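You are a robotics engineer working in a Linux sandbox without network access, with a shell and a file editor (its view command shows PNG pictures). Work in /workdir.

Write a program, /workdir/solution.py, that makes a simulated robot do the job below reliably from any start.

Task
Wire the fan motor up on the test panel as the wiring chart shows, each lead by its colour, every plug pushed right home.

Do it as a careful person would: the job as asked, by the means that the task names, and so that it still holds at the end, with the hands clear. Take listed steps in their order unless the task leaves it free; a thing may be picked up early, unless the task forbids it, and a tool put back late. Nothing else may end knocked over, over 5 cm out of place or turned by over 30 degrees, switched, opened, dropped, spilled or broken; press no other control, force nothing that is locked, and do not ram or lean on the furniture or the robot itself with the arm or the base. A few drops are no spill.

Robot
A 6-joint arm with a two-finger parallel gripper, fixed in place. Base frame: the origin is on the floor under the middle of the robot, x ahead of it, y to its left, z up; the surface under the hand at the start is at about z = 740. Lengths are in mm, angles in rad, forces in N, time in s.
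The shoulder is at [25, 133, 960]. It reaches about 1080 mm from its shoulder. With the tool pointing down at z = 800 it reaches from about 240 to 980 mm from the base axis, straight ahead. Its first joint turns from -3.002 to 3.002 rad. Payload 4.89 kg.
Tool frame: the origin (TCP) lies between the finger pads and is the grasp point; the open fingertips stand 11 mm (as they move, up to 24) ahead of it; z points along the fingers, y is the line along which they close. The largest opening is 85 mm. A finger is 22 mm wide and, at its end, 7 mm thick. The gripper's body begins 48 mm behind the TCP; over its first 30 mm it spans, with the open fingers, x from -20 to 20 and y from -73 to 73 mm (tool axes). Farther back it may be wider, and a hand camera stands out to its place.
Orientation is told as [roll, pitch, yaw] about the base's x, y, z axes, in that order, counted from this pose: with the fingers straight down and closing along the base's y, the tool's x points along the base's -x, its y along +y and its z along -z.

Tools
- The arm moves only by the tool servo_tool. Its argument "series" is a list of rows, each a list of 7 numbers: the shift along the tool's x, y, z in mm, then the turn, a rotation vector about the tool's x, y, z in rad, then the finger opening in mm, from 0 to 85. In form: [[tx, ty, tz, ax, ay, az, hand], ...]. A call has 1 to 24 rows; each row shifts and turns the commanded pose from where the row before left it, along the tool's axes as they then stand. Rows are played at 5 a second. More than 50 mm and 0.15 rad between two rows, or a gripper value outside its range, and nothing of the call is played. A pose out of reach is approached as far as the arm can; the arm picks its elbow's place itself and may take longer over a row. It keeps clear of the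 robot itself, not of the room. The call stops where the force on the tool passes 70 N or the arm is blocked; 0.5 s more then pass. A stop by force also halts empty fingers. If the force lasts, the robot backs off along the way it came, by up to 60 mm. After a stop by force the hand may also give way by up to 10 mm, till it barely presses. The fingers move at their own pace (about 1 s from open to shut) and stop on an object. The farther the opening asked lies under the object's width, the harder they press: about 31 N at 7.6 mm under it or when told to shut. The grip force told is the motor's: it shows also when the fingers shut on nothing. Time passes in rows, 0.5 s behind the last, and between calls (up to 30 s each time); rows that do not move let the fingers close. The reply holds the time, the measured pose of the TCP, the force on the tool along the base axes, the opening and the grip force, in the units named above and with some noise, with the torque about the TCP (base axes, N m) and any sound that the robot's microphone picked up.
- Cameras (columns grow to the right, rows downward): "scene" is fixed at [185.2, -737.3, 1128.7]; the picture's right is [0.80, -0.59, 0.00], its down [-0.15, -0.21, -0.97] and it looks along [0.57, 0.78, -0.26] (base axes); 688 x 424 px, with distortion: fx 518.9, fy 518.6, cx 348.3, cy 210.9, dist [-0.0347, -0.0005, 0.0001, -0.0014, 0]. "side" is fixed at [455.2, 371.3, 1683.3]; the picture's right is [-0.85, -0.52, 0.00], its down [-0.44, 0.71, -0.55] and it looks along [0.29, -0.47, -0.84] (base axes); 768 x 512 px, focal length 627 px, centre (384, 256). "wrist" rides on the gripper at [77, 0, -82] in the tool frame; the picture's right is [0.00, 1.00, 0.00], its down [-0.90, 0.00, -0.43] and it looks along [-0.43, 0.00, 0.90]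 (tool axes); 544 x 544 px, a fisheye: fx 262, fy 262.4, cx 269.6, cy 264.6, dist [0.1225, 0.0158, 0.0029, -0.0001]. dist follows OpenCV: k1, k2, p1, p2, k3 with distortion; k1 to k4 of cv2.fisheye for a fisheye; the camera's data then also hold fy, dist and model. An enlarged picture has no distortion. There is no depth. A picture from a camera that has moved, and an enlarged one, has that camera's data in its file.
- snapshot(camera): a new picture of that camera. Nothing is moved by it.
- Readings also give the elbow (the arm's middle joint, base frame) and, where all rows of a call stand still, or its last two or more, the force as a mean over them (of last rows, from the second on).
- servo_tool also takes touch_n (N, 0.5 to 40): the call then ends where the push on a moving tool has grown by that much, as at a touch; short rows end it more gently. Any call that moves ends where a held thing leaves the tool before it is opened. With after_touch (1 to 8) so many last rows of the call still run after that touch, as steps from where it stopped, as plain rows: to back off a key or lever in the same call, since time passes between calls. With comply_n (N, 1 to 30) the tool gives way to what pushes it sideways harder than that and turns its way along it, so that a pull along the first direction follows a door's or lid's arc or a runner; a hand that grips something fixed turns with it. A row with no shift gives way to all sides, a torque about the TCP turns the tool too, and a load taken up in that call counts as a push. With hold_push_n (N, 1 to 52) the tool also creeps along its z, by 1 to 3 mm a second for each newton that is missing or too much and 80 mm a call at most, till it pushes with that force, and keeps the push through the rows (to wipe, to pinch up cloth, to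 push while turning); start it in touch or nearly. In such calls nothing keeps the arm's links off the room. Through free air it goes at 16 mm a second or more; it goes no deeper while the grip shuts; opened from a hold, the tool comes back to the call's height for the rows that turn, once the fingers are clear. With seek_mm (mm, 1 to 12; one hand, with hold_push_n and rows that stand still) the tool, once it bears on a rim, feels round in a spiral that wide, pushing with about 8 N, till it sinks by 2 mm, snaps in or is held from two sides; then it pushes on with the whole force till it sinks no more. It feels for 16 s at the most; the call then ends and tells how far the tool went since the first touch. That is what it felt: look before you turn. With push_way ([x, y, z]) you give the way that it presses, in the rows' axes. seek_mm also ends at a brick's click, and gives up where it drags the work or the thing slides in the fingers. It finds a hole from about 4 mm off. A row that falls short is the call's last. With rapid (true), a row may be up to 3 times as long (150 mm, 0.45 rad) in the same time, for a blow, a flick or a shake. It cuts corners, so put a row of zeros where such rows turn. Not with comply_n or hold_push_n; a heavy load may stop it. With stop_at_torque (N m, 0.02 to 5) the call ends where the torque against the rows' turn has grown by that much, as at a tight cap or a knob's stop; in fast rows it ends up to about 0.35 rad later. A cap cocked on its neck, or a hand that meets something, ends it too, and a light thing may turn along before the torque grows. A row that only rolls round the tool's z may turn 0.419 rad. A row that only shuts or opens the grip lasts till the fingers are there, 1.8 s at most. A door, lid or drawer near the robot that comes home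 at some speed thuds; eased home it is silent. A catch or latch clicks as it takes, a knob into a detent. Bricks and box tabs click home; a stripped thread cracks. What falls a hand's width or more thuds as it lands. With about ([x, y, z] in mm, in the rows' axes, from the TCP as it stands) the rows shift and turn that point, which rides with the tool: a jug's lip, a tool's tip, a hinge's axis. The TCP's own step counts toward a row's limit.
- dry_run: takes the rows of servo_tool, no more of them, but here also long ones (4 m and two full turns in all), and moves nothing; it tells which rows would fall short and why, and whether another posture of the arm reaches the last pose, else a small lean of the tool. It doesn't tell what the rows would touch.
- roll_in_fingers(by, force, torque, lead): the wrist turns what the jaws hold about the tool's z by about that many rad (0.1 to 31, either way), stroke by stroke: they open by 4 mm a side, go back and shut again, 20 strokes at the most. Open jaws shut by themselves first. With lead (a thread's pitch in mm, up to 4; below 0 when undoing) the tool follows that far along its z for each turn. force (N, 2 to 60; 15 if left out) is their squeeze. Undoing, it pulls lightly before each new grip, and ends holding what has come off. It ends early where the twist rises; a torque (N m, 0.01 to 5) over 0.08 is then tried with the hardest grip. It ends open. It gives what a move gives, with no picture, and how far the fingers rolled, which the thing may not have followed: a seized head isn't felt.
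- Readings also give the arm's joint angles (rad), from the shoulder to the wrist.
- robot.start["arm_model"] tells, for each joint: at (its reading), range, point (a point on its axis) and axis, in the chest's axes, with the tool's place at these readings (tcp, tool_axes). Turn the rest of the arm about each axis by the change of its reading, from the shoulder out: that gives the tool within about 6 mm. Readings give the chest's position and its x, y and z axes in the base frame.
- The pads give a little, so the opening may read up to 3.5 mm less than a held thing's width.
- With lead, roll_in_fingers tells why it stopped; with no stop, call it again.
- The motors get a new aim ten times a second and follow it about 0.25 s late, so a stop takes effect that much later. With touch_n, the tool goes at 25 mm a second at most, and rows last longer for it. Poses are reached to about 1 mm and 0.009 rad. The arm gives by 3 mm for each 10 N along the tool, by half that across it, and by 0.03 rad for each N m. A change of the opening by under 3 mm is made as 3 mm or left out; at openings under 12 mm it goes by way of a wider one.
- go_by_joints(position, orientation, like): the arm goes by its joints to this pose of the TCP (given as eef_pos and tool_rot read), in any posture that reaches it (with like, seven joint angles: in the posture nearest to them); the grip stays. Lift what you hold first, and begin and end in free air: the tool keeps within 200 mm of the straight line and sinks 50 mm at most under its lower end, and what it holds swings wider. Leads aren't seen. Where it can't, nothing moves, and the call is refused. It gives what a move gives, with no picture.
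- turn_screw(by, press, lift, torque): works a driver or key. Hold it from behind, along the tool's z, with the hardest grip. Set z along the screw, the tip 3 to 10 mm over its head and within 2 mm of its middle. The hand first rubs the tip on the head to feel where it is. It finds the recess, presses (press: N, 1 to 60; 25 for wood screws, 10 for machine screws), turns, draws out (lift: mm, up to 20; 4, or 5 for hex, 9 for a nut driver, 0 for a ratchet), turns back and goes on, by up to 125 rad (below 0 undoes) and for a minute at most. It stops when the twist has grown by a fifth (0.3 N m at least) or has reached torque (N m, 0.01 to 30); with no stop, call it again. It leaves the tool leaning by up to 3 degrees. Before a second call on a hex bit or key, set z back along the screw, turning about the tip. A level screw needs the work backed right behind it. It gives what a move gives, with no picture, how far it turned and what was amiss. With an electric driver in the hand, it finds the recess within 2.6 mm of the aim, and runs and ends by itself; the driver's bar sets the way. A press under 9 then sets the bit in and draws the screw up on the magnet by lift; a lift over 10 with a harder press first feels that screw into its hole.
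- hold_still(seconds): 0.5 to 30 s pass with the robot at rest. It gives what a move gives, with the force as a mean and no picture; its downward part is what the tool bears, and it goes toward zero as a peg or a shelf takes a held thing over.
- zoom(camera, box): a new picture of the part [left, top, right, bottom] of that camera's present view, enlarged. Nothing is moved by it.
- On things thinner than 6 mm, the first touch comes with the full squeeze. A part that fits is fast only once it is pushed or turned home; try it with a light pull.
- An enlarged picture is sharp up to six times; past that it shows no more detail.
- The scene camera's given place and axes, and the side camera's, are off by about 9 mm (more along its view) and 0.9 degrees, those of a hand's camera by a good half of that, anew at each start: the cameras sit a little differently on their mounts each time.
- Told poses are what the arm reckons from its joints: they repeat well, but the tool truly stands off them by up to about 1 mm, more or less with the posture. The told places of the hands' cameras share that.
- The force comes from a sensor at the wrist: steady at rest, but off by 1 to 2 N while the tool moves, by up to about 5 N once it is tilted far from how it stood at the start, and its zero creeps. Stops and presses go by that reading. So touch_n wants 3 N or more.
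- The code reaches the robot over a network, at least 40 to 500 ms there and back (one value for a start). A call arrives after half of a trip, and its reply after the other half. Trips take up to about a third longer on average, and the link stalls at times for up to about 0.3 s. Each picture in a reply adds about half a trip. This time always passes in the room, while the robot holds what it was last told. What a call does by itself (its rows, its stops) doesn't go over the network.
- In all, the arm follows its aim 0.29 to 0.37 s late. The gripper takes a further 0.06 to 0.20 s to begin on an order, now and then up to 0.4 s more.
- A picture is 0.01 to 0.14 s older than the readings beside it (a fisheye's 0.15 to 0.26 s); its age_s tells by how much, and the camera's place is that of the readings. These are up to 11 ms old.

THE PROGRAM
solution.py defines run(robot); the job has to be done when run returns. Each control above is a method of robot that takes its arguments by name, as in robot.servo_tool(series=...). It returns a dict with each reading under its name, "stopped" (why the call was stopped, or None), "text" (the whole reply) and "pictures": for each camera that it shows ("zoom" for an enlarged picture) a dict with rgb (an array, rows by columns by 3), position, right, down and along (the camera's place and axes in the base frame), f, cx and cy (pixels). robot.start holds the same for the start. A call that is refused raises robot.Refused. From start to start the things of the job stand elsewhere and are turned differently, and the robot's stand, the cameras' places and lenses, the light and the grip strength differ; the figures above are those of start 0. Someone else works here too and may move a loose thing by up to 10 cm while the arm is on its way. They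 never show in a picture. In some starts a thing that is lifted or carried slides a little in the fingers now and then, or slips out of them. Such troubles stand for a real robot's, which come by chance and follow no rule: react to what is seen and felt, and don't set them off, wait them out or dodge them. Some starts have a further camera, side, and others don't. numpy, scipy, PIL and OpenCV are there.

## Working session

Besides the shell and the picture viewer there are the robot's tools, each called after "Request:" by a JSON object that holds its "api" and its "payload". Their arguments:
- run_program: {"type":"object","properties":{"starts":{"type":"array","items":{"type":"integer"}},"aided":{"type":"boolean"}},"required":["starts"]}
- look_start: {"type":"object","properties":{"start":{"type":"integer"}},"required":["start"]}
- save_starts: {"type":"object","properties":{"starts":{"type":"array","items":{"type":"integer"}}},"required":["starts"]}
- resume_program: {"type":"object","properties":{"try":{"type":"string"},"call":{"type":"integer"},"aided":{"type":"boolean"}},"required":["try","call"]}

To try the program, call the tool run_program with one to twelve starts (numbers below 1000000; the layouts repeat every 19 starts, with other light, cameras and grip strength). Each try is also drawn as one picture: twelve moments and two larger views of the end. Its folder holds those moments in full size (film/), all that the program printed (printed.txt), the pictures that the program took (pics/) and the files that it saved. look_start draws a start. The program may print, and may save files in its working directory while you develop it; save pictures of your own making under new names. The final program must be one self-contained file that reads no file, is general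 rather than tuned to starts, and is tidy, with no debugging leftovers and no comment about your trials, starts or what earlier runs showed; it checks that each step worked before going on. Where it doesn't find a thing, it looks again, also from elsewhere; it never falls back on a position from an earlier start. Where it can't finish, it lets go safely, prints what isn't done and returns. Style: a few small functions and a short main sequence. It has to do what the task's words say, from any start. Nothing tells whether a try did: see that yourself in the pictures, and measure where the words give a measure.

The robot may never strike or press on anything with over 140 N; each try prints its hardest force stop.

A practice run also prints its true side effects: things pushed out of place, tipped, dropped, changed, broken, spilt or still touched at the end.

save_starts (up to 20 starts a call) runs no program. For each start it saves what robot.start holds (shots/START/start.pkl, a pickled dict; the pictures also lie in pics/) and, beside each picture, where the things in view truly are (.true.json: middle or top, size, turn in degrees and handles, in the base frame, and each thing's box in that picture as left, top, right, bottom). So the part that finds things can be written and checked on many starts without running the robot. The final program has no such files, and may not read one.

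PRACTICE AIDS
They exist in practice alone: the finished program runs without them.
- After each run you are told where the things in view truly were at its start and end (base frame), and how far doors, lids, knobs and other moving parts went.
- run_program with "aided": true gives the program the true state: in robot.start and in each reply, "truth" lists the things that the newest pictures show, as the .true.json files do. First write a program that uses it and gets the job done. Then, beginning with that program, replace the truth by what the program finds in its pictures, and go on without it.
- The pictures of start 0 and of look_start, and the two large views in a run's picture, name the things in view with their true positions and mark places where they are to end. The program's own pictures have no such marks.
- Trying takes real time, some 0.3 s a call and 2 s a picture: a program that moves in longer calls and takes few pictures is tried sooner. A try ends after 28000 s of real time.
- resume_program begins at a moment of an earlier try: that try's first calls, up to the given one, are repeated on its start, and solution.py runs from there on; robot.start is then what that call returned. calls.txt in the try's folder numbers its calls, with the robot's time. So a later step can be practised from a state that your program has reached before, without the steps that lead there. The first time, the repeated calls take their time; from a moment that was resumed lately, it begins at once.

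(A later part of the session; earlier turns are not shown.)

Request:
{"api": "run_program", "payload": {"starts": [48,50,51,52,53,54,56,49], "aided": true}}

```text
start 48: the program ran to its end; ended at 733 s after 389 calls; force stops 0; side effects: none; picture: runs/015_start48/film.png
truly, at the start (base frame, mm): red test lead middle [652.0, 118.0, 743.0]; red plug middle [777.0, 133.0, 747.0], turned -110.0 degrees; red plug middle [737.0, 24.0, 747.0], turned -110.0 degrees; yellow test lead middle [634.0, -350.0, 743.0]; yellow plug middle [722.0, -259.0, 747.0], turned -71.0 degrees; yellow plug middle [759.0, -369.0, 747.0], turned -71.0 degrees; blue test lead middle [750.0, 327.0, 743.0]; blue plug middle [874.0, 354.0, 747.0], turned -105.0 degrees; blue plug middle [843.0, 242.0, 747.0], turned -105.0 degrees; black test lead middle [670.0, -208.0, 743.0]; black plug middle [743.0, -104.0, 747.0], turned -62.0 degrees; black plug middle [797.0, -207.0, 747.0], turned -62.0 degrees
truly, at the end (base frame, mm): red test lead middle [739.0, 84.0, 757.0]; red plug middle [849.0, 145.0, 776.0], turned -90.0 degrees; red plug middle [849.0, 26.0, 776.0], turned -90.0 degrees; yellow test lead middle [742.0, -103.0, 757.0]; yellow plug middle [849.0, -20.0, 776.0], turned -90.0 degrees; yellow plug middle [849.0, -185.0, 776.0], turned -90.0 degrees; blue test lead middle [741.0, -147.0, 759.0]; blue plug middle [849.0, -66.0, 776.0], turned -90.0 degrees; blue plug middle [849.0, -231.0, 776.0], turned -90.0 degrees; black test lead middle [751.0, -22.0, 759.0]; black plug middle [849.0, 95.0, 776.0], turned -90.0 degrees; black plug middle [849.0, -139.0, 776.0], turned -90.0 degrees; wiring chart middle [1021.0, 119.0, 873.0], turned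 -90.0 degrees

start 50: the program ran to its end; ended at 909 s after 432 calls; force stops 0; side effects: none; picture: runs/015_start50/film.png
truly, at the start (base frame, mm): red test lead middle [551.0, 121.0, 743.0]; red plug middle [657.0, 189.0, 747.0], turned -85.0 degrees; red plug middle [668.0, 73.0, 747.0], turned -85.0 degrees; yellow test lead middle [598.0, -206.0, 743.0]; yellow plug middle [712.0, -153.0, 747.0], turned -93.0 degrees; yellow plug middle [707.0, -269.0, 747.0], turned -93.0 degrees; blue test lead middle [497.0, 314.0, 743.0]; blue plug middle [599.0, 388.0, 747.0], turned -82.0 degrees; blue plug middle [616.0, 273.0, 747.0], turned -82.0 degrees; black test lead middle [590.0, 1.0, 743.0]; black plug middle [712.0, 32.0, 747.0], turned -103.0 degrees; black plug middle [686.0, -81.0, 747.0], turned -103.0 degrees
truly, at the end (base frame, mm): red test lead middle [639.0, 185.0, 757.0]; red plug middle [749.0, 245.0, 776.0], turned -90.0 degrees; red plug middle [749.0, 126.0, 776.0], turned -90.0 degrees; yellow test lead middle [642.0, -2.0, 757.0]; yellow plug middle [749.0, 80.0, 776.0], turned -90.0 degrees; yellow plug middle [749.0, -85.0, 776.0], turned -90.0 degrees; blue test lead middle [642.0, -47.0, 759.0]; blue plug middle [749.0, 34.0, 776.0], turned -90.0 degrees; blue plug middle [749.0, -131.0, 776.0], turned -90.0 degrees; black test lead middle [652.0, 79.0, 759.0]; black plug middle [749.0, 195.0, 776.0], turned -90.0 degrees; black plug middle [749.0, -39.0, 776.0], turned -90.0 degrees; wiring chart middle [921.0, 219.0, 873.0], turned -91.0 degrees

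start 51: the program ran to its end; ended at 1167 s after 499 calls; force stops 0; side effects: none; picture: runs/015_start51/film.png
truly, at the start (base frame, mm): red test lead middle [659.0, -184.0, 745.0]; red plug middle [727.0, -71.0, 747.0], turned -50.0 degrees; red plug middle [775.0, -167.0, 747.0], turned -52.0 degrees; yellow test lead middle [654.0, -309.0, 743.0]; yellow plug middle [775.0, -269.0, 747.0], turned -99.0 degrees; yellow plug middle [756.0, -384.0, 747.0], turned -99.0 degrees; blue test lead middle [621.0, 106.0, 743.0]; blue plug middle [677.0, 219.0, 747.0], turned -54.0 degrees; blue plug middle [745.0, 125.0, 747.0], turned -54.0 degrees; black test lead middle [649.0, -167.0, 743.0]; black plug middle [766.0, -116.0, 747.0], turned -93.0 degrees; black plug middle [756.0, -234.0, 747.0], turned -98.0 degrees
truly, at the end (base frame, mm): red test lead middle [741.0, 44.0, 758.0]; red plug middle [849.0, 95.0, 776.0], turned -90.0 degrees; red plug middle [849.0, -24.0, 776.0], turned -90.0 degrees; yellow test lead middle [742.0, -151.0, 757.0]; yellow plug middle [849.0, -70.0, 776.0], turned -90.0 degrees; yellow plug middle [849.0, -235.0, 776.0], turned -90.0 degrees; blue test lead middle [742.0, -199.0, 762.0]; blue plug middle [849.0, -281.0, 776.0], turned 90.0 degrees; blue plug middle [849.0, -116.0, 776.0], turned 90.0 degrees; black test lead middle [752.0, -71.0, 759.0]; black plug middle [849.0, 45.0, 776.0], turned -90.0 degrees; black plug middle [849.0, -189.0, 776.0], turned -90.0 degrees; wiring chart middle [1014.0, 55.0, 873.0], turned -90.0 degrees

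start 52: the program ran to its end; ended at 770 s after 396 calls; force stops 0; side effects: none; picture: runs/015_start52/film.png
truly, at the start (base frame, mm): red test lead middle [565.0, 62.0, 743.0]; red plug middle [685.0, 99.0, 747.0], turned -100.0 degrees; red plug middle [665.0, -15.0, 747.0], turned -100.0 degrees; yellow test lead middle [498.0, -264.0, 743.0]; yellow plug middle [618.0, -224.0, 747.0], turned -99.0 degrees; yellow plug middle [600.0, -339.0, 747.0], turned -99.0 degrees; blue test lead middle [630.0, 295.0, 743.0]; blue plug middle [756.0, 291.0, 747.0], turned -119.0 degrees; blue plug middle [700.0, 190.0, 747.0], turned -119.0 degrees; black test lead middle [561.0, -145.0, 743.0]; black plug middle [664.0, -72.0, 747.0], turned -82.0 degrees; black plug middle [681.0, -187.0, 747.0], turned -82.0 degrees; wiring chart middle [918.0, 129.0, 873.0], turned -89.0 degrees
truly, at the end (base frame, mm): red test lead middle [639.0, 84.0, 757.0]; red plug middle [749.0, 145.0, 776.0], turned -90.0 degrees; red plug middle [749.0, 26.0, 776.0], turned -90.0 degrees; yellow test lead middle [642.0, -102.0, 757.0]; yellow plug middle [749.0, -20.0, 776.0], turned -90.0 degrees; yellow plug middle [749.0, -185.0, 776.0], turned -90.0 degrees; blue test lead middle [642.0, -147.0, 759.0]; blue plug middle [749.0, -66.0, 776.0], turned -90.0 degrees; blue plug middle [749.0, -231.0, 776.0], turned -90.0 degrees; black test lead middle [651.0, -22.0, 759.0]; black plug middle [749.0, 95.0, 776.0], turned -90.0 degrees; black plug middle [749.0, -139.0, 776.0], turned -90.0 degrees; wiring chart middle [918.0, 129.0, 873.0], turned -89.0 degrees

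start 53: the program ran to its end; ended at 2124 s after 1286 calls; force stops 0; side effects: none; picture: runs/015_start53/film.png
truly, at the start (base frame, mm): red test lead middle [534.0, 170.0, 743.0]; red plug middle [640.0, 239.0, 747.0], turned -84.0 degrees; red plug middle [652.0, 124.0, 747.0], turned -84.0 degrees; yellow test lead middle [570.0, -105.0, 743.0]; yellow plug middle [696.0, -96.0, 747.0], turned -113.0 degrees; yellow plug middle [650.0, -202.0, 747.0], turned -113.0 degrees; blue test lead middle [532.0, 343.0, 743.0]; blue plug middle [615.0, 438.0, 747.0], turned -69.0 degrees; blue plug middle [658.0, 330.0, 747.0], turned -69.0 degrees; black test lead middle [574.0, 14.0, 743.0]; black plug middle [684.0, 75.0, 747.0], turned -88.0 degrees; black plug middle [688.0, -41.0, 747.0], turned -89.0 degrees
truly, at the end (base frame, mm): red test lead middle [639.0, 235.0, 757.0]; red plug middle [749.0, 295.0, 776.0], turned -90.0 degrees; red plug middle [749.0, 176.0, 776.0], turned -90.0 degrees; yellow test lead middle [586.0, -30.0, 751.0]; yellow plug middle [557.0, 28.0, 747.0], turned 99.0 degrees; yellow plug middle [748.0, -35.0, 776.0], turned -90.0 degrees; blue test lead middle [642.0, 2.0, 757.0]; blue plug middle [749.0, 84.0, 776.0], turned -90.0 degrees; blue plug middle [749.0, -81.0, 776.0], turned -90.0 degrees; black test lead middle [651.0, 128.0, 759.0]; black plug middle [749.0, 245.0, 776.0], turned -90.0 degrees; black plug middle [749.0, 11.0, 776.0], turned -90.0 degrees; wiring chart middle [917.0, 255.0, 873.0], turned -88.0 degrees
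Not done: no plug is home in socket 4 from the left.

start 54: the program ran to its end; ended at 1171 s after 498 calls; force stops 0; side effects: none; picture: runs/015_start54/film.png
truly, at the start (base frame, mm): red test lead middle [558.0, 82.0, 745.0]; red plug middle [682.0, 97.0, 747.0], turned -108.0 degrees; red plug middle [644.0, -11.0, 747.0], turned -110.0 degrees; yellow test lead middle [585.0, -282.0, 743.0]; yellow plug middle [704.0, -241.0, 747.0], turned -98.0 degrees; yellow plug middle [687.0, -356.0, 747.0], turned -98.0 degrees; blue test lead middle [565.0, 203.0, 745.0]; blue plug middle [636.0, 309.0, 747.0], turned -63.0 degrees; blue plug middle [689.0, 207.0, 747.0], turned -61.0 degrees; black test lead middle [580.0, 17.0, 743.0]; black plug middle [702.0, 52.0, 747.0], turned -101.0 degrees; black plug middle [679.0, -62.0, 747.0], turned -101.0 degrees
truly, at the end (base frame, mm): red test lead middle [639.0, 85.0, 757.0]; red plug middle [749.0, 145.0, 776.0], turned -90.0 degrees; red plug middle [749.0, 26.0, 776.0], turned -90.0 degrees; yellow test lead middle [642.0, -101.0, 757.0]; yellow plug middle [749.0, -20.0, 776.0], turned -90.0 degrees; yellow plug middle [749.0, -185.0, 776.0], turned -90.0 degrees; blue test lead middle [642.0, -146.0, 760.0]; blue plug middle [749.0, -66.0, 776.0], turned -90.0 degrees; blue plug middle [749.0, -231.0, 776.0], turned -90.0 degrees; black test lead middle [651.0, -21.0, 759.0]; black plug middle [749.0, 95.0, 776.0], turned -90.0 degrees; black plug middle [749.0, -139.0, 776.0], turned -90.0 degrees; wiring chart middle [915.0, 137.0, 873.0], turned -91.0 degrees

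start 56: the program ran to its end; ended at 921 s after 444 calls; force stops 0; side effects: none; picture: runs/015_start56/film.png
truly, at the start (base frame, mm): red test lead middle [574.0, 175.0, 743.0]; red plug middle [699.0, 193.0, 747.0], turned -109.0 degrees; red plug middle [661.0, 83.0, 747.0], turned -109.0 degrees; yellow test lead middle [582.0, -132.0, 743.0]; yellow plug middle [673.0, -44.0, 747.0], turned -73.0 degrees; yellow plug middle [706.0, -155.0, 747.0], turned -73.0 degrees; blue test lead middle [534.0, 368.0, 743.0]; blue plug middle [658.0, 390.0, 747.0], turned -107.0 degrees; blue plug middle [624.0, 279.0, 747.0], turned -107.0 degrees; black test lead middle [548.0, 110.0, 744.0]; black plug middle [673.0, 131.0, 747.0], turned -108.0 degrees; black plug middle [637.0, 20.0, 747.0], turned -108.0 degrees; wiring chart middle [911.0, 203.0, 873.0], turned -90.0 degrees
truly, at the end (base frame, mm): red test lead middle [639.0, 184.0, 757.0]; red plug middle [749.0, 245.0, 776.0], turned -90.0 degrees; red plug middle [749.0, 126.0, 776.0], turned -90.0 degrees; yellow test lead middle [642.0, -2.0, 757.0]; yellow plug middle [749.0, 80.0, 776.0], turned -90.0 degrees; yellow plug middle [749.0, -85.0, 776.0], turned -90.0 degrees; blue test lead middle [641.0, -47.0, 759.0]; blue plug middle [749.0, 34.0, 776.0], turned -90.0 degrees; blue plug middle [749.0, -131.0, 776.0], turned -90.0 degrees; black test lead middle [652.0, 78.0, 759.0]; black plug middle [749.0, 195.0, 776.0], turned -90.0 degrees; black plug middle [749.0, -39.0, 776.0], turned -90.0 degrees; wiring chart middle [911.0, 203.0, 873.0], turned -90.0 degrees

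start 49: the program ran to its end; ended at 1173 s after 500 calls; force stops 0; side effects: none; picture: runs/015_start49/film.png
truly, at the start (base frame, mm): red test lead middle [547.0, 65.0, 744.0]; red plug middle [628.0, 164.0, 747.0], turned -69.0 degrees; red plug middle [671.0, 56.0, 747.0], turned -65.0 degrees; yellow test lead middle [577.0, -304.0, 743.0]; yellow plug middle [684.0, -237.0, 747.0], turned -85.0 degrees; yellow plug middle [693.0, -352.0, 747.0], turned -85.0 degrees; blue test lead middle [573.0, 174.0, 745.0]; blue plug middle [668.0, 275.0, 747.0], turned -68.0 degrees; blue plug middle [685.0, 161.0, 747.0], turned -61.0 degrees; black test lead middle [583.0, 57.0, 745.0]; black plug middle [701.0, 104.0, 747.0], turned -94.0 degrees; black plug middle [688.0, -9.0, 747.0], turned -95.0 degrees
truly, at the end (base frame, mm): red test lead middle [639.0, 135.0, 757.0]; red plug middle [749.0, 195.0, 776.0], turned -90.0 degrees; red plug middle [749.0, 76.0, 776.0], turned -90.0 degrees; yellow test lead middle [642.0, -53.0, 757.0]; yellow plug middle [749.0, 30.0, 776.0], turned -89.0 degrees; yellow plug middle [749.0, -135.0, 776.0], turned -90.0 degrees; blue test lead middle [642.0, -100.0, 759.0]; blue plug middle [749.0, -16.0, 776.0], turned -90.0 degrees; blue plug middle [749.0, -181.0, 776.0], turned -90.0 degrees; black test lead middle [651.0, 29.0, 760.0]; black plug middle [749.0, 145.0, 776.0], turned -90.0 degrees; black plug middle [749.0, -89.0, 776.0], turned -90.0 degrees; wiring chart middle [917.0, 160.0, 873.0], turned -89.0 degrees
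```

```bash
cd /workdir; python3 tmp/sum.py runs/015_*
```

```text
runs/015_start48 cal0.12 
  red |25 g14.1 e5 s11 ok (-0.5)  |59 g14.1 e4 s11 ok (-0.5) 
  black |94 mv-yel g3.7  |115 g14.1 e5 s12 ok (-1.5)  |151 g14.1 e5 s11 ok (-1.0) 
  yellow |187 mv-yel g3.3  |207 g14.1 e5 s12 ok (-1.0)  |242 g14.1 e5 s12 ok (-1.0) 
  blue |276 mv-blu g3.7 SLIP  |295 g14.1 e5 s12 ok (-0.5)  |328 g14.1 e5 s11 ok (-0.5) 
  FINAL (-1.0) (-0.5) (-1.0) (-1.0) (-1.0) (-1.0) (-0.5) (-1.0)
runs/015_start49 cal0.13 
  red |25 mv-red g3.1  |46 mv-bla g2.3  |67 mv-blu g3.1  |88 mv-red g3.1  |109 g14.1 e5 s12 ok (-1.0)  |144 g14.1 e5 s12 ok (-1.0) 
  black |179 g14.1 e3 s13 ok (-2.0)  |215 g14.1 e2 s12 ok (-1.0) 
  yellow |251 mv-blu g3.1  |272 mv-yel g3.1  |293 g14.1 e3 s13 ok (-1.0)  |329 g14.1 e4 s12 ok (-0.5) 
  blue |363 mv-blu g3.1  |384 mv-blu g3.1  |405 g14.1 e1 s12 ok (-1.5)  |439 g14.1 e5 s12 ok (-1.0) 
  FINAL (-0.5) (-1.0) (-1.5) (-1.0) (-1.0) (-1.5) (-1.0) (-1.5)
runs/015_start50 cal0.11 
  red |25 mv-bla g3.2  |46 mv-blu g3.2 SLIP  |66 g14.0 e5 s11 ok (-0.5)  |99 g14.0 e5 s12 ok (-1.0) 
  black |136 g14.0 e3 s12 NOSNAP (2.5) ok (-1.5)  |190 g14.0 e5 s12 ok (-1.0) 
  yellow |226 mv-yel g3.2  |247 g14.0 e5 s13 ok (-1.0)  |281 g14.0 e2 s11 ok (-1.0) 
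  blue |315 mv-blu g3.2  |336 g14.0 e5 s12 ok (-1.0)  |372 g14.0 e5 s11 ok (-1.0) 
  FINAL (-0.5) (-0.5) (-1.0) (-1.5) (-1.0) (-1.0) (-1.0) (-1.0)
runs/015_start51 cal0.15 
  red |25 mv-red g2.5  |46 mv-bla g3.2  |67 mv-blu g3.2 SLIP  |86 mv-red g3.2  |107 g14.0 e5 s12 ok (-1.0)  |141 g14.0 e5 s12 ok (-0.5) 
  black |176 g14.0 e4 s12 ok (-1.5)  |210 g14.0 e5 s12 ok (-1.5) 
  yellow |249 mv-blu g3.2 SLIP  |268 mv-yel g3.2  |289 g14.0 e5 s12 ok (-0.5)  |324 mv-blu REACH g3.2  |349 g14.0 e5 s12 ok (-1.0) 
  blue |385 mv-blu g3.2  |406 g14.0 e5 s12 ok (-1.0)  |439 g14.0 e4 s12 ok (-1.0) 
  FINAL (-0.5) (-0.5) (-1.5) (-1.5) (-1.0) (-1.0) (-0.5) (-1.0)
runs/015_start52 cal0.15 
  red |25 g14.0 e2 s11 ok (-0.5)  |60 g14.0 e-0 s10 ok (-0.5) 
  black |95 mv-yel g3.1  |116 g14.0 e5 s11 ok (-1.0)  |149 g14.0 e1 s11 ok (-1.0) 
  yellow |184 mv-yel g3.6  |205 g14.0 e2 s11 ok (-0.5)  |238 g14.0 e-2 s8 ok (-0.5) 
  blue |276 mv-blu g3.1  |296 g14.0 e2 s11 ok (-0.5)  |333 g14.0 e2 s9 ok (-0.5) 
  FINAL (-0.5) (-0.5) (-0.5) (-1.0) (0.0) (-0.5) (-0.5) (-0.5)
runs/015_start53 cal0.11 
  red |25 mv-blu g3.6  |46 g14.0 e3 s12 ok (-1.0)  |81 g14.0 e5 s11 ok (-0.5) 
  black |116 mv-yel g3.6  |137 g14.0 e3 s12 ok (-1.5)  |173 g14.0 e5 s11 ok (-1.0) 
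  yellow |208 mv-yel g3.2  |229 g14.0 e6 s12 ok (-1.5)  |263 g14.0 e4 s8 NOSNAP (NONE)  |302 END g2.4  |322 NOTFREE  |333 END x g3.2  |356 NOTFREE  |367 END g2.8  |387 NOTFREE  |398 END g2.4  |418 NOTFREE  |429 END g2.4  |449 NOTFREE  |460 END g4.0  |480 NOTFREE  |491 END g3.2  |511 NOTFREE  |522 END g2.4 
  blue |542 mv-blu g3.2  |563 mv-blu g3.6  |584 g14.0 e3 s12 ok (-1.0)  |620 g14.0 e5 s12 ok (-1.0) 
  FINAL (-0.5) (-1.0) (-1.0) (-1.5) (NONE) (-0.5) (-0.5) (-1.5) 
  yellow |677 NOTFREE  |688 END g2.4  |708 NOTFREE  |719 END THUD g2.4  |739 NOTFREE  |750 END g2.8  |770 NOTFREE  |781 END g2.8  |801 NOTFREE  |812 END g4.0  |832 NOTFREE  |843 END g4.0  |863 NOTFREE  |874 END g3.6  |894 NOTFREE  |905 END g3.2  |925 NOTFREE  |936 END g2.4 
  FINAL (-0.5) (-1.0) (-1.0) (-1.5) (NONE) (0.0) (-1.0) (-1.0) 
  yellow |980 NOTFREE  |991 END g2.4  |1011 NOTFREE  |1022 END g4.8  |1042 NOTFREE  |1053 END g4.8 SLIP  |1073 NOTFREE  |1084 END g3.2  |1104 NOTFREE  |1115 END g2.4  |1135 NOTFREE  |1146 END g2.4  |1166 NOTFREE  |1177 END g2.4  |1197 NOTFREE  |1208 END g2.4  |1228 NOTFREE  |1239 END g2.4 
  FINAL (-0.5) (-0.5) (-1.0) (-1.5) (NONE) (0.5) (-1.0) (-1.5)
runs/015_start54 cal0.16 
  red |25 mv-blu g2.4  |46 mv-red g3.2  |67 mv-bla g3.2  |88 g14.0 e5 s12 ok (-0.5)  |124 g14.0 e6 s13 ok (-0.5) 
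  black |159 mv-blu g3.2 SLIP  |178 mv-blu g3.2  |200 mv-bla g3.2  |221 g14.0 e5 s13 ok (-2.0)  |257 g14.0 e2 s11 ok (-1.0) 
  yellow |291 mv-yel g3.2  |312 g14.0 e5 s12 ok (-0.5)  |346 g14.0 e5 s11 ok (-1.0) 
  blue |382 mv-blu g3.2  |403 g14.0 e2 s12 ok (-1.0)  |438 g14.0 e5 s11 ok (-1.0) 
  FINAL (-0.5) (-0.5) (-1.0) (-2.0) (-0.5) (-1.0) (-0.5) (-1.0)
runs/015_start56 cal0.14 
  red |25 mv-bla g2.8  |46 g14.0 e2 s11 ok (-1.0)  |81 g14.0 e4 s11 ok (-0.5) 
  black |116 mv-yel g3.2  |137 g14.0 e4 s12 ok (-1.5)  |175 mv-yel g3.2  |195 g14.0 e5 s12 ok (-1.0) 
  yellow |233 mv-yel g3.2  |254 g14.0 e2 s12 ok (-1.0)  |289 g14.0 e1 s10 ok (-1.0) 
  blue |325 mv-blu g3.2  |346 g14.0 e4 s12 ok (-0.5)  |383 g14.0 e0 s9 ok (-1.0) 
  FINAL (0.0) (-0.5) (-1.5) (-1.5) (-0.5) (-1.0) (-1.0) (-1.0)
```

```bash
cd /workdir; ls; cat src/1_base.py
```

```text
build.sh
cam.py
dev.py
final.py
lib0.py
pics
runs
shots
solution.py
src
src_bak1
start0
tmp
vis0.py
vis1.py
"""Wire the fan motor on the test panel as the chart behind it shows.

Once the panel is found, all places are given in its frame: x into the panel (its face is at x = 0),
y to the left of the first socket and z up from the bench. Lengths are in mm, angles in rad.
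"""
from itertools import combinations

import cv2
import numpy as np
from scipy import ndimage
from scipy.optimize import least_squares
from scipy.sparse.csgraph import connected_components, dijkstra
from scipy.spatial.distance import cdist
from scipy.spatial.transform import Rotation
import pickle, time  #D

X, Y, Z = np.eye(3)
BENCH = 740.0                                                     # rough height of the bench in the base frame
SPACING = np.array([0, 50, 119, 165, 211, 284, 330, 376.0])       # of the sockets along the panel
SOCKETS = 36 * Z - SPACING[:, None] * Y
RADIUS, BARREL, PIN = 7.25, 28.0, 16.0                            # of a plug
LEAD, STEP = 440.0, 5.0                                           # a lead's length with both barrels, a step along it
FINGERTIP, PAD = 24.0, 11.0                                       # its reach past the TCP, and its half width
LEAN = 0.15                                                       # keeps the hand back from the panel
CLEAR = 135.0                                                     # fingertips this high pass over the panel
GUARD = 5.0                                                       # newtons that end a move near the leads
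FLUSH = 2.0                                                       # a plug that is home shows a smaller gap than this
HAND = np.array([[x, side * y, z] for side in (-1, 1) for x, y, z in
                 [(11, 18, 24), (-11, 18, 24), (13, 55, -45), (-13, 55, -45), (95, 25, -70)]])
# Hue (degrees), its tolerance and the least strength of each lead's colour, all relative to the bench top.
PAINTS = {'red': (4, 17, 0.55), 'black': (46, 27, 0.125), 'yellow': (-67, 32, 0.36), 'blue': (112, 28, 0.36)}
# The same colours on the chart, relative to its paper.
INKS = {'red': (0.85, 0.25, 0.25), 'black': (0.22, 0.22, 0.22), 'yellow': (0.95, 0.8, 0.25), 'blue': (0.22, 0.38, 0.75)}
LOG, STATE = [], {}  #D
np.set_printoptions(precision=1, suppress=True, linewidth=200)  #D
def say(*s):  #D
    if 'out' in STATE: print('%4d %5.0f' % (STATE['n'], STATE['arm'].last['t']), *[round(float(v), 2) if isinstance(v, (float, np.floating)) else v for v in s], file=STATE['out'], flush=True)  #D
def truth(colour):  #D
    a = STATE['arm']  #D
    return [(a.turn.T @ (np.array(t['centre']) - a.origin), t['yaw'] + 90, t['tilt']) for t in STATE.get('truth', []) if t['name'] == colour + ' plug']  #D
def keep(name, c, **extra):  #D
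    if 'out' in STATE: LOG.append(dict(name=name, c=c, n=STATE['n'], pose=STATE['arm'].pose, truth={k: truth(k) for k in PAINTS}, **extra))  #D
class Spy:  #D
    def __init__(s, robot): s.robot = robot  #D
    def __getattr__(s, name):  #D
        f = getattr(s.robot, name)  #D
        if name in ('start', 'Refused'): return f  #D
        def call(**k):  #D
            r = f(**k); STATE['n'] += 1  #D
            if name in ('zoom', 'snapshot'): STATE['truth'] = r.get('truth', [])  #D
            if r.get('heard') or r.get('stopped'): say('     !', r.get('heard') or '', (r.get('stopped') or '')[:90])  #D
            return r  #D
        return call  #D


# ---------------------------------------------------------------- geometry and cameras

def heading(yaw):
    return np.array([np.cos(yaw), np.sin(yaw), 0.0])


def wrap(angle, period=2 * np.pi):
    return (angle + period / 2) % period - period / 2


def aim(yaw=0.0, lean=0.0, roll=0.0):
    """Tool axes with the fingers down, leaning towards the heading."""
    return Rotation.from_euler('xyz', [roll, -lean, yaw]).as_matrix() @ np.diag([-1.0, 1.0, -1.0])


def over(point, R, height):
    """The TCP that has the fingertips' lowest edge at this height over the point."""
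    return np.r_[point[:2], height + PAD * abs(R[2, 0])] - FINGERTIP * R[:, 2]


def project(cam, points):
    x, y, z = np.moveaxis((points - cam['position']) @ cam['axes'], -1, 0)
    if cam.get('model') == 'fisheye':
        r = np.hypot(x, y) + 1e-9
        angle = np.arctan2(r, z)
        z = r / (angle * np.polyval([*cam['dist'][::-1], 1], angle ** 2))
    return np.stack([cam['f'] * x / z + cam['cx'], cam.get('fy', cam['f']) * y / z + cam['cy']], -1)


def on_level(cam, pixels, height):
    """Where the fisheye's rays through these pixels meet a level plane."""
    u, v = ((pixels - [cam['cx'], cam['cy']]) / [cam['f'], cam['fy']]).T
    r, angles = np.hypot(u, v) + 1e-9, np.linspace(0, 1.5, 600)
    angle = np.interp(r, angles * np.polyval([*cam['dist'][::-1], 1], angles ** 2), angles)
    rays = np.c_[u, v, r / np.tan(angle)] @ cam['axes'].T
    return cam['position'] + rays * (height - cam['position'][2]) / np.minimum(rays[:, 2:], -1e-6)


def sample(cam, grid):
    """The picture's colours at a grid of points."""
    u, v = np.moveaxis(project(cam, grid).astype(np.float32), -1, 0)
    return cv2.remap(cam['rgb'].astype(np.float32), u, v, cv2.INTER_LINEAR)


def remount(cam, error):
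    """The camera shifted and turned on its mount."""
    return dict(cam, position=cam['position'] + cam['axes'] @ error[:3],
                axes=cam['axes'] @ Rotation.from_rotvec(error[3:6]).as_matrix())


# ---------------------------------------------------------------- the arm

class Arm:
    """The robot with its wrist camera, worked in a frame that can be set to the panel's."""

    def __init__(self, robot):
        self.robot, self.last, self.hand, self.snapped = robot, robot.start, 85.0, False
        self.origin, self.turn, self.mount = np.zeros(3), np.eye(3), np.zeros(6)
        (p, R), cam = self.pose, self.camera(robot.start['pictures']['wrist'])
        self.lens = dict(cam, position=R.T @ (cam['position'] - p), axes=R.T @ cam['axes'])

    @property
    def pose(self):
        R = Rotation.from_euler('xyz', self.last['tool_rot']).as_matrix() @ aim()
        return self.turn.T @ (self.last['eef_pos'] - self.origin), self.turn.T @ R

    @property
    def force(self):
        return self.turn.T @ self.last.get('mean force', self.last['ft_force'])

    @property
    def height(self):
        p, R = self.pose
        return p[2] - over(p, R, 0)[2]

    def at(self, point):
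        """Where a point given in the tool frame is."""
        p, R = self.pose
        return p + R @ point

    def rows(self, way, step=45.0, turn=0.13):
        (p, R), rows = self.pose, []
        for q, S in way:
            w = Rotation.from_matrix(R.T @ S).as_rotvec()
            n = int(np.ceil(max(1, np.linalg.norm(q - p) / step, np.linalg.norm(w) / turn)))
            for i in range(n):
                axes = R @ Rotation.from_rotvec(w * i / n).as_matrix()
                rows.append(np.r_[axes.T @ (q - p) / n, w / n, self.hand].tolist())
            p, R = q, S
        return rows

    def play(self, rows, **options):
        """Run the rows; False if something stopped them."""
        for i in range(0, len(rows), 24):
            self.last = self.robot.servo_tool(series=rows[i:i + 24], **options)
            self.snapped |= 'snap' in str(self.last.get('heard'))
            if self.last['stopped']:
                return False
        return True

    def go(self, *way, step=45.0, **options):
        return self.play(self.rows(way, step), **options)

    def nudge(self, shift, steps=1, **options):
        """Shift the commanded pose, then stand still for a mean of the force."""
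        row = np.r_[self.pose[1].T @ shift / steps, 0, 0, 0, self.hand].tolist()
        return self.play([row] * steps + [[0.0] * 6 + [self.hand]] * 2, **options)

    def grip(self, opening):
        self.hand = float(opening)
        self.play([[0.0] * 6 + [self.hand]])
        return self.last['opening']

    def reaches(self, *way):
        return not self.robot.dry_run(series=self.rows(way, 150.0, 0.5)).get('would fall short')

    def rise(self):
        p, R = self.pose
        if self.height < CLEAR - 5:
            self.go((over(p + FINGERTIP * R[:, 2], R, CLEAR), R))

    def hover(self, place, R=aim()):
        """Bring the camera to this place."""
        self.rise()
        self.go((place - R @ self.lens['position'], R))

    def camera(self, picture):
        axes = np.array([picture['right'], picture['down'], picture['along']]).T
        cam = dict(picture, position=self.turn.T @ (picture['position'] - self.origin), axes=self.turn.T @ axes)
        return remount(cam, self.mount)

    def look(self):
        self.last = self.robot.hold_still(seconds=0.6)
        return self.camera(self.robot.snapshot(camera='wrist')['pictures']['wrist'])

    def zoom(self, targets, size):
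        """Enlarged pictures, each showing about this far around its target."""
        self.last = self.robot.hold_still(seconds=0.6)
        (p, R), cams = self.pose, []
        cam = remount(dict(self.lens, position=p + R @ self.lens['position'], axes=R @ self.lens['axes']), self.mount)
        for target in targets:
            half = cam['f'] * size / np.linalg.norm(target - cam['position'])
            middle = np.clip(project(cam, target), half, len(cam['rgb']) - half)
            box = [int(v) for v in (*(middle - half), *(middle + half))]
            cams.append(self.camera(self.robot.zoom(camera='wrist', box=box)['pictures']['zoom']))
        return cams


# ---------------------------------------------------------------- the panel and its chart

def match_socket(cam, guess, yaw, reach, cell):
    """How well and where a socket's rings show on the panel's face near the guess."""
    def ticks(half):
        return np.arange(-half, half + cell / 2, cell)

    def peak(a, b, c):
        return np.clip(0.5 * (a - c) / min(a - 2 * b + c, -1e-9), -1, 1)

    r = np.hypot(*np.meshgrid(ticks(9), ticks(9)))
    rings = np.select([r < 2.4, (r > 4.5) & (r < 7.5)], [0.1, 0.7], 1.0).astype(np.float32)
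    blur = max(0.3, 0.7 * np.linalg.norm(guess - cam['position']) / cam['f'])
    left, g = heading(yaw + np.pi / 2), ticks(9 + reach)
    face = sample(cam, guess + g[None, :, None] * left + g[:, None, None] * Z).mean(2)
    fit = cv2.matchTemplate(face, cv2.GaussianBlur(rings, (0, 0), blur / cell), cv2.TM_CCOEFF_NORMED)
    j, i = np.add(np.unravel_index(fit[1:-1, 1:-1].argmax(), np.subtract(fit.shape, 2)), 1)
    u, v = np.array([i + peak(*fit[j, i - 1:i + 2]), j + peak(*fit[j - 1:j + 2, i])]) * cell - reach
    return fit[j, i], guess + u * left + v * Z


def spot_panel(cam):
    """The first socket and the heading of the row of sockets in one picture, or None."""
    grey = np.log(cam['rgb'].mean(2).astype(np.float32) + 10)
    dark = cv2.GaussianBlur(grey, (0, 0), 2.5) - cv2.GaussianBlur(grey, (0, 0), 1.0)
    level = BENCH + SOCKETS[0, 2]
    spots = on_level(cam, np.argwhere((dark == ndimage.maximum_filter(dark, 5)) & (dark > 0.04))[:, ::-1], level)
    spots = [p for p in spots if np.linalg.norm(p - cam['position']) < 700 and p[0] > cam['position'][0] + 80]
    matches = sorted((match_socket(cam, p, 0, 1.5, 0.5) for p in spots), key=lambda m: -m[0])[:20]
    spots = [complex(*on_level(cam, project(cam, p[None]), level)[0, :2]) for fit, p in matches if fit > 0.6]
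    best, panel = 5.0, None
    for a, b in combinations(sorted(spots, key=lambda p: -p.imag), 2):
        for i, j in combinations(SPACING, 2):
            step = (b - a) / (j - i)
            row = a + step * (SPACING - i)
            votes = np.clip(1 - (abs(row[:, None] - spots).min(1) / 10) ** 2, 0, 1).sum()
            if votes > best and abs(abs(step) - 1) < 0.06 and abs(np.angle(step * 1j)) < 0.7:
                best, panel = votes, np.array([row[0].real, row[0].imag, level, np.angle(step * 1j)])
    return panel


def adjust(cams, panel):
    """Fit the camera's mount and the panel's place to the sockets in all pictures; None if they disagree."""
    def row(x):
        return x[6:9] + SPACING[:, None] * heading(x[9] - np.pi / 2)

    def misses(x):
        return np.concatenate([x[:3] / 100, x[3:6] * 5] + [
            (project(remount(cam, x), row(x)[k]) - pixel) * np.linalg.norm(row(x)[k] - cam['position']) / cam['f']
            for cam, k, pixel in seen])

    x = np.r_[np.zeros(6), panel]
    for reach, cell in ((14, 0.5), (6, 0.5), (2, 0.25)):
        found = [(cam, k, *match_socket(remount(cam, x), p, x[9], reach, cell))
                 for cam in cams for k, p in enumerate(row(x))]
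        seen = [(cam, k, project(remount(cam, x), p)) for cam, k, fit, p in found if fit > 0.85]
        result = least_squares(misses, x, loss='soft_l1', f_scale=0.5, x_scale='jac')
        x = result.x
    say('adjust', x[:3], x[3:6] * 1000, x[6:9], x[9] * 1000, len(seen), result.fun.std())  #D
    return x if len(seen) >= 20 and result.fun.std() < 1.1 else None


def find_panel(arm):
    """Find the sockets, measure them from several sides and make the panel's frame the arm's."""
    views = [((-170, 170, 120), (-0.6, 0.7)), ((-170, 100, 160), (0, 0.3)), ((-200, 0, 130), (0, 0.7, 0.5)),
             ((-200, 0, 130), (0, 0.7, -0.5)), ((-170, -170, 120), (0.6, 0.7)), ((-150, -60, 100), (0, 0.5))]
    for x, y, yaw in ((510, 70, 0), (440, 150, 0.2), (560, -20, -0.2), (400, 0, 0)):
        arm.hover(np.array([x, y, BENCH + 225]), aim(yaw, 0.95))
        cams = [arm.look()]
        keep('over', cams[0])  #D
        panel = spot_panel(cams[0])
        if panel is None:
            continue
        turn = Rotation.from_rotvec(panel[3] * Z).as_matrix()
        for offset, angles in views:
            arm.hover(panel[:3] + turn @ (offset - SPACING.mean() * Y), turn @ aim(*angles))
            cams.append(arm.look())
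            keep('cal', cams[-1])  #D
        fit = adjust(cams, panel)
        if fit is not None:
            arm.mount, arm.origin = fit[:6], fit[6:9] - SOCKETS[0]
            arm.turn = Rotation.from_rotvec(fit[9] * Z).as_matrix()
            return True
    return False


def chart_colours(cam):
    """The colours of the chart's row of terminal dots, which is spaced like the sockets."""
    up, across = np.mgrid[120:260, -260:320]
    sheet = sample(cam, 57 * X - across[..., None] * Y + up[..., None] * np.array([0.461, 0, 0.887]))
    sheet /= np.percentile(sheet[:45, 130:450], 70, axis=(0, 1))
    ink = 1 - sheet.min(2)
    dots = cv2.morphologyEx(ink, cv2.MORPH_OPEN, cv2.getStructuringElement(cv2.MORPH_ELLIPSE, (9, 9)))
    dots = cv2.GaussianBlur(dots, (0, 0), 3) - cv2.GaussianBlur(dots, (0, 0), 10)
    rows = [(first + scale * SPACING).astype(int) for first in range(200) for scale in np.arange(0.8, 1.0, 0.01)]
    scores = np.array([dots[:, row].sum(1) for row in rows])
    n, line = np.unravel_index(scores.argmax(), scores.shape)
    tones = cv2.blur(sheet, (5, 5))[line, rows[n]]
    say('chart', line, rows[n], scores.max(), (tones * 100).round().astype(int).tolist())  #D
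    return [min(INKS, key=lambda colour: np.linalg.norm(tone - INKS[colour])) for tone in tones]


def read_chart(arm):
    """The pair of sockets for each colour, from left to right, or None."""
    for y, lean in ((-40, 1.05), (-110, 1.15), (20, 1.0)):
        arm.hover(np.array([-210.0, y, 240]), aim(0, lean))
        cam = arm.look()
        keep('chart', cam)  #D
        colours = chart_colours(cam)
        if all(colours.count(colour) == 2 for colour in INKS):
            return {colour: [k for k, c in enumerate(colours) if c == colour] for colour in colours}
    return None
```

```bash
cd /workdir; cat src/2_see.py
```

```text
# ---------------------------------------------------------------- seeing the leads

def tint(rgb):
    """Red over green, blue over green and brightness, as logarithms: shade leaves the first two alone."""
    red, green, blue = np.moveaxis(np.log(rgb + 8.0), -1, 0)
    return np.stack([red - green, blue - green, green], -1).astype(np.float32)


def shares(tints, blur):
    """How surely each tint, taken relative to the bench, is each colour. Brass counts as yellow.

    Edges that are blurred over this many cells are set where the colour has half its strength.
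    """
    red, blue, light = np.moveaxis(tints, -1, 0)
    strength, hue, share = np.hypot(red, blue), np.degrees(np.arctan2(blue, red)), {}
    for colour, (middle, spread, least) in PAINTS.items():
        match = np.clip((spread - abs(hue - middle)) / 8 + 0.5, 0, 1)
        if colour == 'black':
            match, half = match * (strength < 0.5) * np.clip((0.6 - light) / 0.3, 0, 1), least
        else:
            half = np.maximum(least, ndimage.maximum_filter(match * strength, blur) / 2)
        share[colour] = match * np.clip(strength / half - 0.5, 0, 1)
    return share


class Map:
    """A level plane over the bench, pieced together from pictures and sorted into the leads' colours."""

    def __init__(self, cams, low, high, cell, level=RADIUS):
        self.low, self.cell = np.array(low[:2]), cell
        x, y = np.mgrid[low[0]:high[0]:cell, low[1]:high[1]:cell]
        self.x, self.y, self.points = x, y, np.stack([x, y, np.full(x.shape, level)], -1)
        bench = (x < -10) | (x < 45) & ((y > 55) | (y < -460))
        nearest, tints, stride = np.full(x.shape, np.inf), np.zeros(x.shape + (3,), np.float32), int(6 / cell)
        for cam in cams:
            pixels, rays = project(cam, self.points), (self.points - cam['position']) @ cam['axes']
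            distance = np.linalg.norm(rays, axis=-1)
            seen = bench & (pixels > 1).all(-1) & (pixels < len(cam['rgb']) - 2).all(-1)
            seen &= (rays[..., 1] < 0.1 * rays[..., 2]) & (rays[..., 2] > 0.5 * distance)    # not behind the fingers
            if seen.any():
                own = tint(cv2.GaussianBlur(sample(cam, self.points), (0, 0), 0.7))
                coarse = np.where(seen[..., None], own, np.median(own[seen], 0))[::stride, ::stride]
                own -= cv2.resize(ndimage.median_filter(coarse, (13, 13, 1)), x.shape[::-1])
                seen &= distance < nearest
                nearest[seen], tints[seen] = distance[seen], own[seen]
        self.share, self.mask = shares(tints, int(9 * cell)), {}
        for colour, share in self.share.items():
            labels = ndimage.label(share > 0.5)[0]
            self.mask[colour] = (labels > 0) & (np.bincount(labels.ravel())[labels] * cell ** 2 > 130)

    def others(self, colour):
        return np.any([mask for c, mask in self.mask.items() if c != colour], 0)

    def solid(self, colour):
        """The colour's share with the highlights on it filled in."""
        return ndimage.gaussian_filter(ndimage.grey_closing(self.share[colour], int(5 / self.cell) | 1), 0.7 / self.cell)

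    def grow(self, mask, margin):
        return ndimage.distance_transform_edt(~mask) * self.cell <= margin if mask.any() else mask

    def mean(self, layer, poses, along, across):
        """The layer's mean over a grid of points laid out from each pose (x, y, yaw)."""
        poses = np.asarray(poses)[..., None]
        grid = np.add.outer(along, 1j * np.asarray(across)).ravel()
        points = poses[..., 0, :] + 1j * poses[..., 1, :] + grid * np.exp(1j * poses[..., 2, :])
        cells = [(points.real - self.low[0]) / self.cell, (points.imag - self.low[1]) / self.cell]
        return ndimage.map_coordinates(layer.astype(np.float32), cells, order=1).mean(-1)

    def free(self, colour, pose, half_width, ahead):
        """Whether the fingers have room beside this pose, with no other lead across it."""
        lanes = np.arange(half_width + 4, 20.0, 1.5)
        beside = self.mean(self.mask[colour], pose, np.arange(-16, 9, 2), np.r_[lanes, -lanes])
        near = self.mean(self.others(colour), pose, np.arange(-18, 13, 2), np.arange(-20, 21, 2))
        across = self.mean(self.others(colour), pose, np.arange(-26, ahead, 2), np.arange(-6, 7, 2))
        return beside < 0.03 and near + across < 0.01


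def best_pose(score, pose, reach, turn):
    """The pose (x, y, yaw) near the given one that scores best, and its score."""
    for turns in (37, 9, 9):
        steps = np.linspace(-reach, reach, 7)
        poses = pose + np.stack(np.meshgrid(steps, steps, np.linspace(-turn, turn, turns)), -1).reshape(-1, 3)
        scores = score(poses)
        pose, reach, turn = poses[scores.argmax()], reach / 3, 3 * turn / turns
    return np.r_[pose[:2], wrap(pose[2])], scores.max()


def find_plugs(m, colour, least):
    """The poses of the loose plugs of one colour (barrel's middle, pin's heading), the surest first."""
    own, brass = m.solid(colour), m.solid('yellow')

    def score(poses):
        barrel = m.mean(own, poses, np.linspace(-13, 13, 9), [-6, -2, 2, 6])
        around = (m.mean(own, poses, np.linspace(-12, 12, 5), [-11, -8.5, 8.5, 11])
                  + m.mean(own, poses, [-18, -15.5, 15.5, 18], [-6, 6]))
        pin = m.mean(brass, poses, [18, 22, 26], [0]) - m.mean(brass, poses, [35, 39, 43], [0])
        return barrel - 0.5 * around + 0.35 * (pin + m.mean(own, poses, [-18, -23, -28, -33], [0]))

    thick = ndimage.gaussian_filter(own, 5 / m.cell)
    peaks = (thick == ndimage.maximum_filter(thick, int(15 / m.cell))) & (thick > 0.5)
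    fits = [best_pose(score, np.r_[p[:2], 0], 8, np.pi) for p in m.points[peaks][np.argsort(-thick[peaks])][:12]]
    plugs = []
    for pose, value in sorted(fits, key=lambda fit: -fit[1]):
        if value > least and all(np.linalg.norm((pose - other)[:2]) > 12 for other in plugs):
            plugs.append(pose)
    say('  plugs', colour, [(p * [1, 1, 57.3], round(float(v), 2)) for p, v in sorted(fits, key=lambda fit: -fit[1])[:3] if v > 0.5])  #D
    return plugs


def resample(line, step):
    length = np.r_[0, np.cumsum(np.linalg.norm(np.diff(line, axis=0), axis=1))]
    return np.stack([np.interp(np.arange(0, max(length[-1], 2 * step), step), length, v) for v in line.T], -1)


def trace(m, colour, socket=None):
    """Poses (x, y, yaw) at even steps along a lead, from its socket if it has one."""
    cells = 2 * np.argwhere(m.mask[colour][::2, ::2])[:2500]
    if len(cells) < 50:
        return np.zeros((0, 3))
    points, core = m.points[(*cells.T,)][:, :2], ndimage.gaussian_filter(m.mask[colour] * 1.0, 2)[(*cells.T,)]
    apart, cover = cdist(points, points), m.grow(m.others(colour), 3)
    covered = np.all([cover[(*((k * cells.T[:, None] + (4 - k) * cells.T[..., None]) // 4),)] for k in (1, 2, 3)], 0)
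    price = np.select([apart < 3, covered & (apart < 80), apart < 28], [1, 0.5, 10])
    hops = price * apart ** 2 / np.minimum(np.outer(core, core), 0.6)
    labels = connected_components(hops, directed=False)[1]
    start = np.argmax(labels == np.bincount(labels).argmax()) if socket is None else cdist(points, [socket[:2]]).argmin()
    for _ in range(2 if socket is None else 1):
        costs, before = dijkstra(hops, indices=start, return_predecessors=True)
        start = np.where(np.isfinite(costs), costs, 0).argmax()
    chain = [start]
    while before[chain[0]] >= 0:
        chain.insert(0, before[chain[0]])
    x, y = resample(ndimage.gaussian_filter1d(resample(points[chain], 1), 4, axis=0, mode='nearest'), STEP).T
    return np.c_[x, y, np.arctan2(np.gradient(y), np.gradient(x))]


def crossings(m, lines, colour):
    """Where a lead's line meets the others': the index, the other colour and whether that one is on top."""
    def showing(c, poses):
        return min(m.mean(m.share[c], poses, [along], [-2, -1, 0, 1, 2]).min() for along in range(-6, 7))

    found = []
    for other in lines:
        if other != colour:
            near = cdist(lines[colour][:, :2], lines[other][:, :2]) < 4.5
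            for mine, theirs in ndimage.find_objects(ndimage.label(near, np.ones((3, 3)))[0]) if near.any() else ():
                own, foreign = showing(colour, lines[colour][mine]), showing(other, lines[other][theirs])
                found.append(((mine.start + mine.stop) // 2, other, own < 0.2 and own <= foreign))
    return sorted(found)


def survey(arm, attempt):
    """Map the bench in front of the panel, from a slightly different place at each attempt."""
    arm.hover(np.array([-275.0, (-150, -230, -70)[attempt % 3], 480]))
    cams = arm.zoom([np.array([x, y, 0.0]) for x in (-115, -370) for y in (180, -125, -430)], 175)
    keep('survey', cams)  #D
    return Map(cams, (-500, -585), (45, 340), 1.0)


def close_look(arm, place, level=RADIUS):
    """Map a small patch from straight above."""
    target = np.r_[place[:2], level]
    arm.hover(np.array([min(place[0], -20), place[1], CLEAR + 110]))
    cam, = arm.zoom([target], 65)
    keep('close', cam, target=target)  #D
    return Map([cam], target - 65, target + 65, 0.5, level)


def plug_gap(arm, colour, socket):
    """How far the plug in this socket stands out from the panel's face, or None if there is none."""
    m = close_look(arm, socket - 25 * X, socket[2])
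    own = m.solid(colour)
    gaps, sides = np.meshgrid(np.arange(-3, 14, 0.25), np.arange(-2.5, 2.6, 0.5))
    poses = np.c_[-BARREL - gaps.ravel(), socket[1] + sides.ravel(), 0 * gaps.ravel()]
    shoulder = (m.mean(own, poses, np.arange(0.5, 6), [-5.8, 5.8]) - m.mean(own, poses, -np.arange(0.5, 6), [-5.8, 5.8])
                + m.mean(own, poses, np.arange(-8, 12, 2), [0]) - m.mean(own, poses, np.arange(0, 12, 2), [-9.5, 9.5]))
    say('  gap', colour, socket[1], gaps.flat[shoulder.argmax()], sides.flat[shoulder.argmax()], shoulder.max(), [t for t in truth(colour) if abs(t[0][1] - socket[1]) < 20])  #D
    return gaps.flat[shoulder.argmax()] if shoulder.max() > 1.3 else None
```

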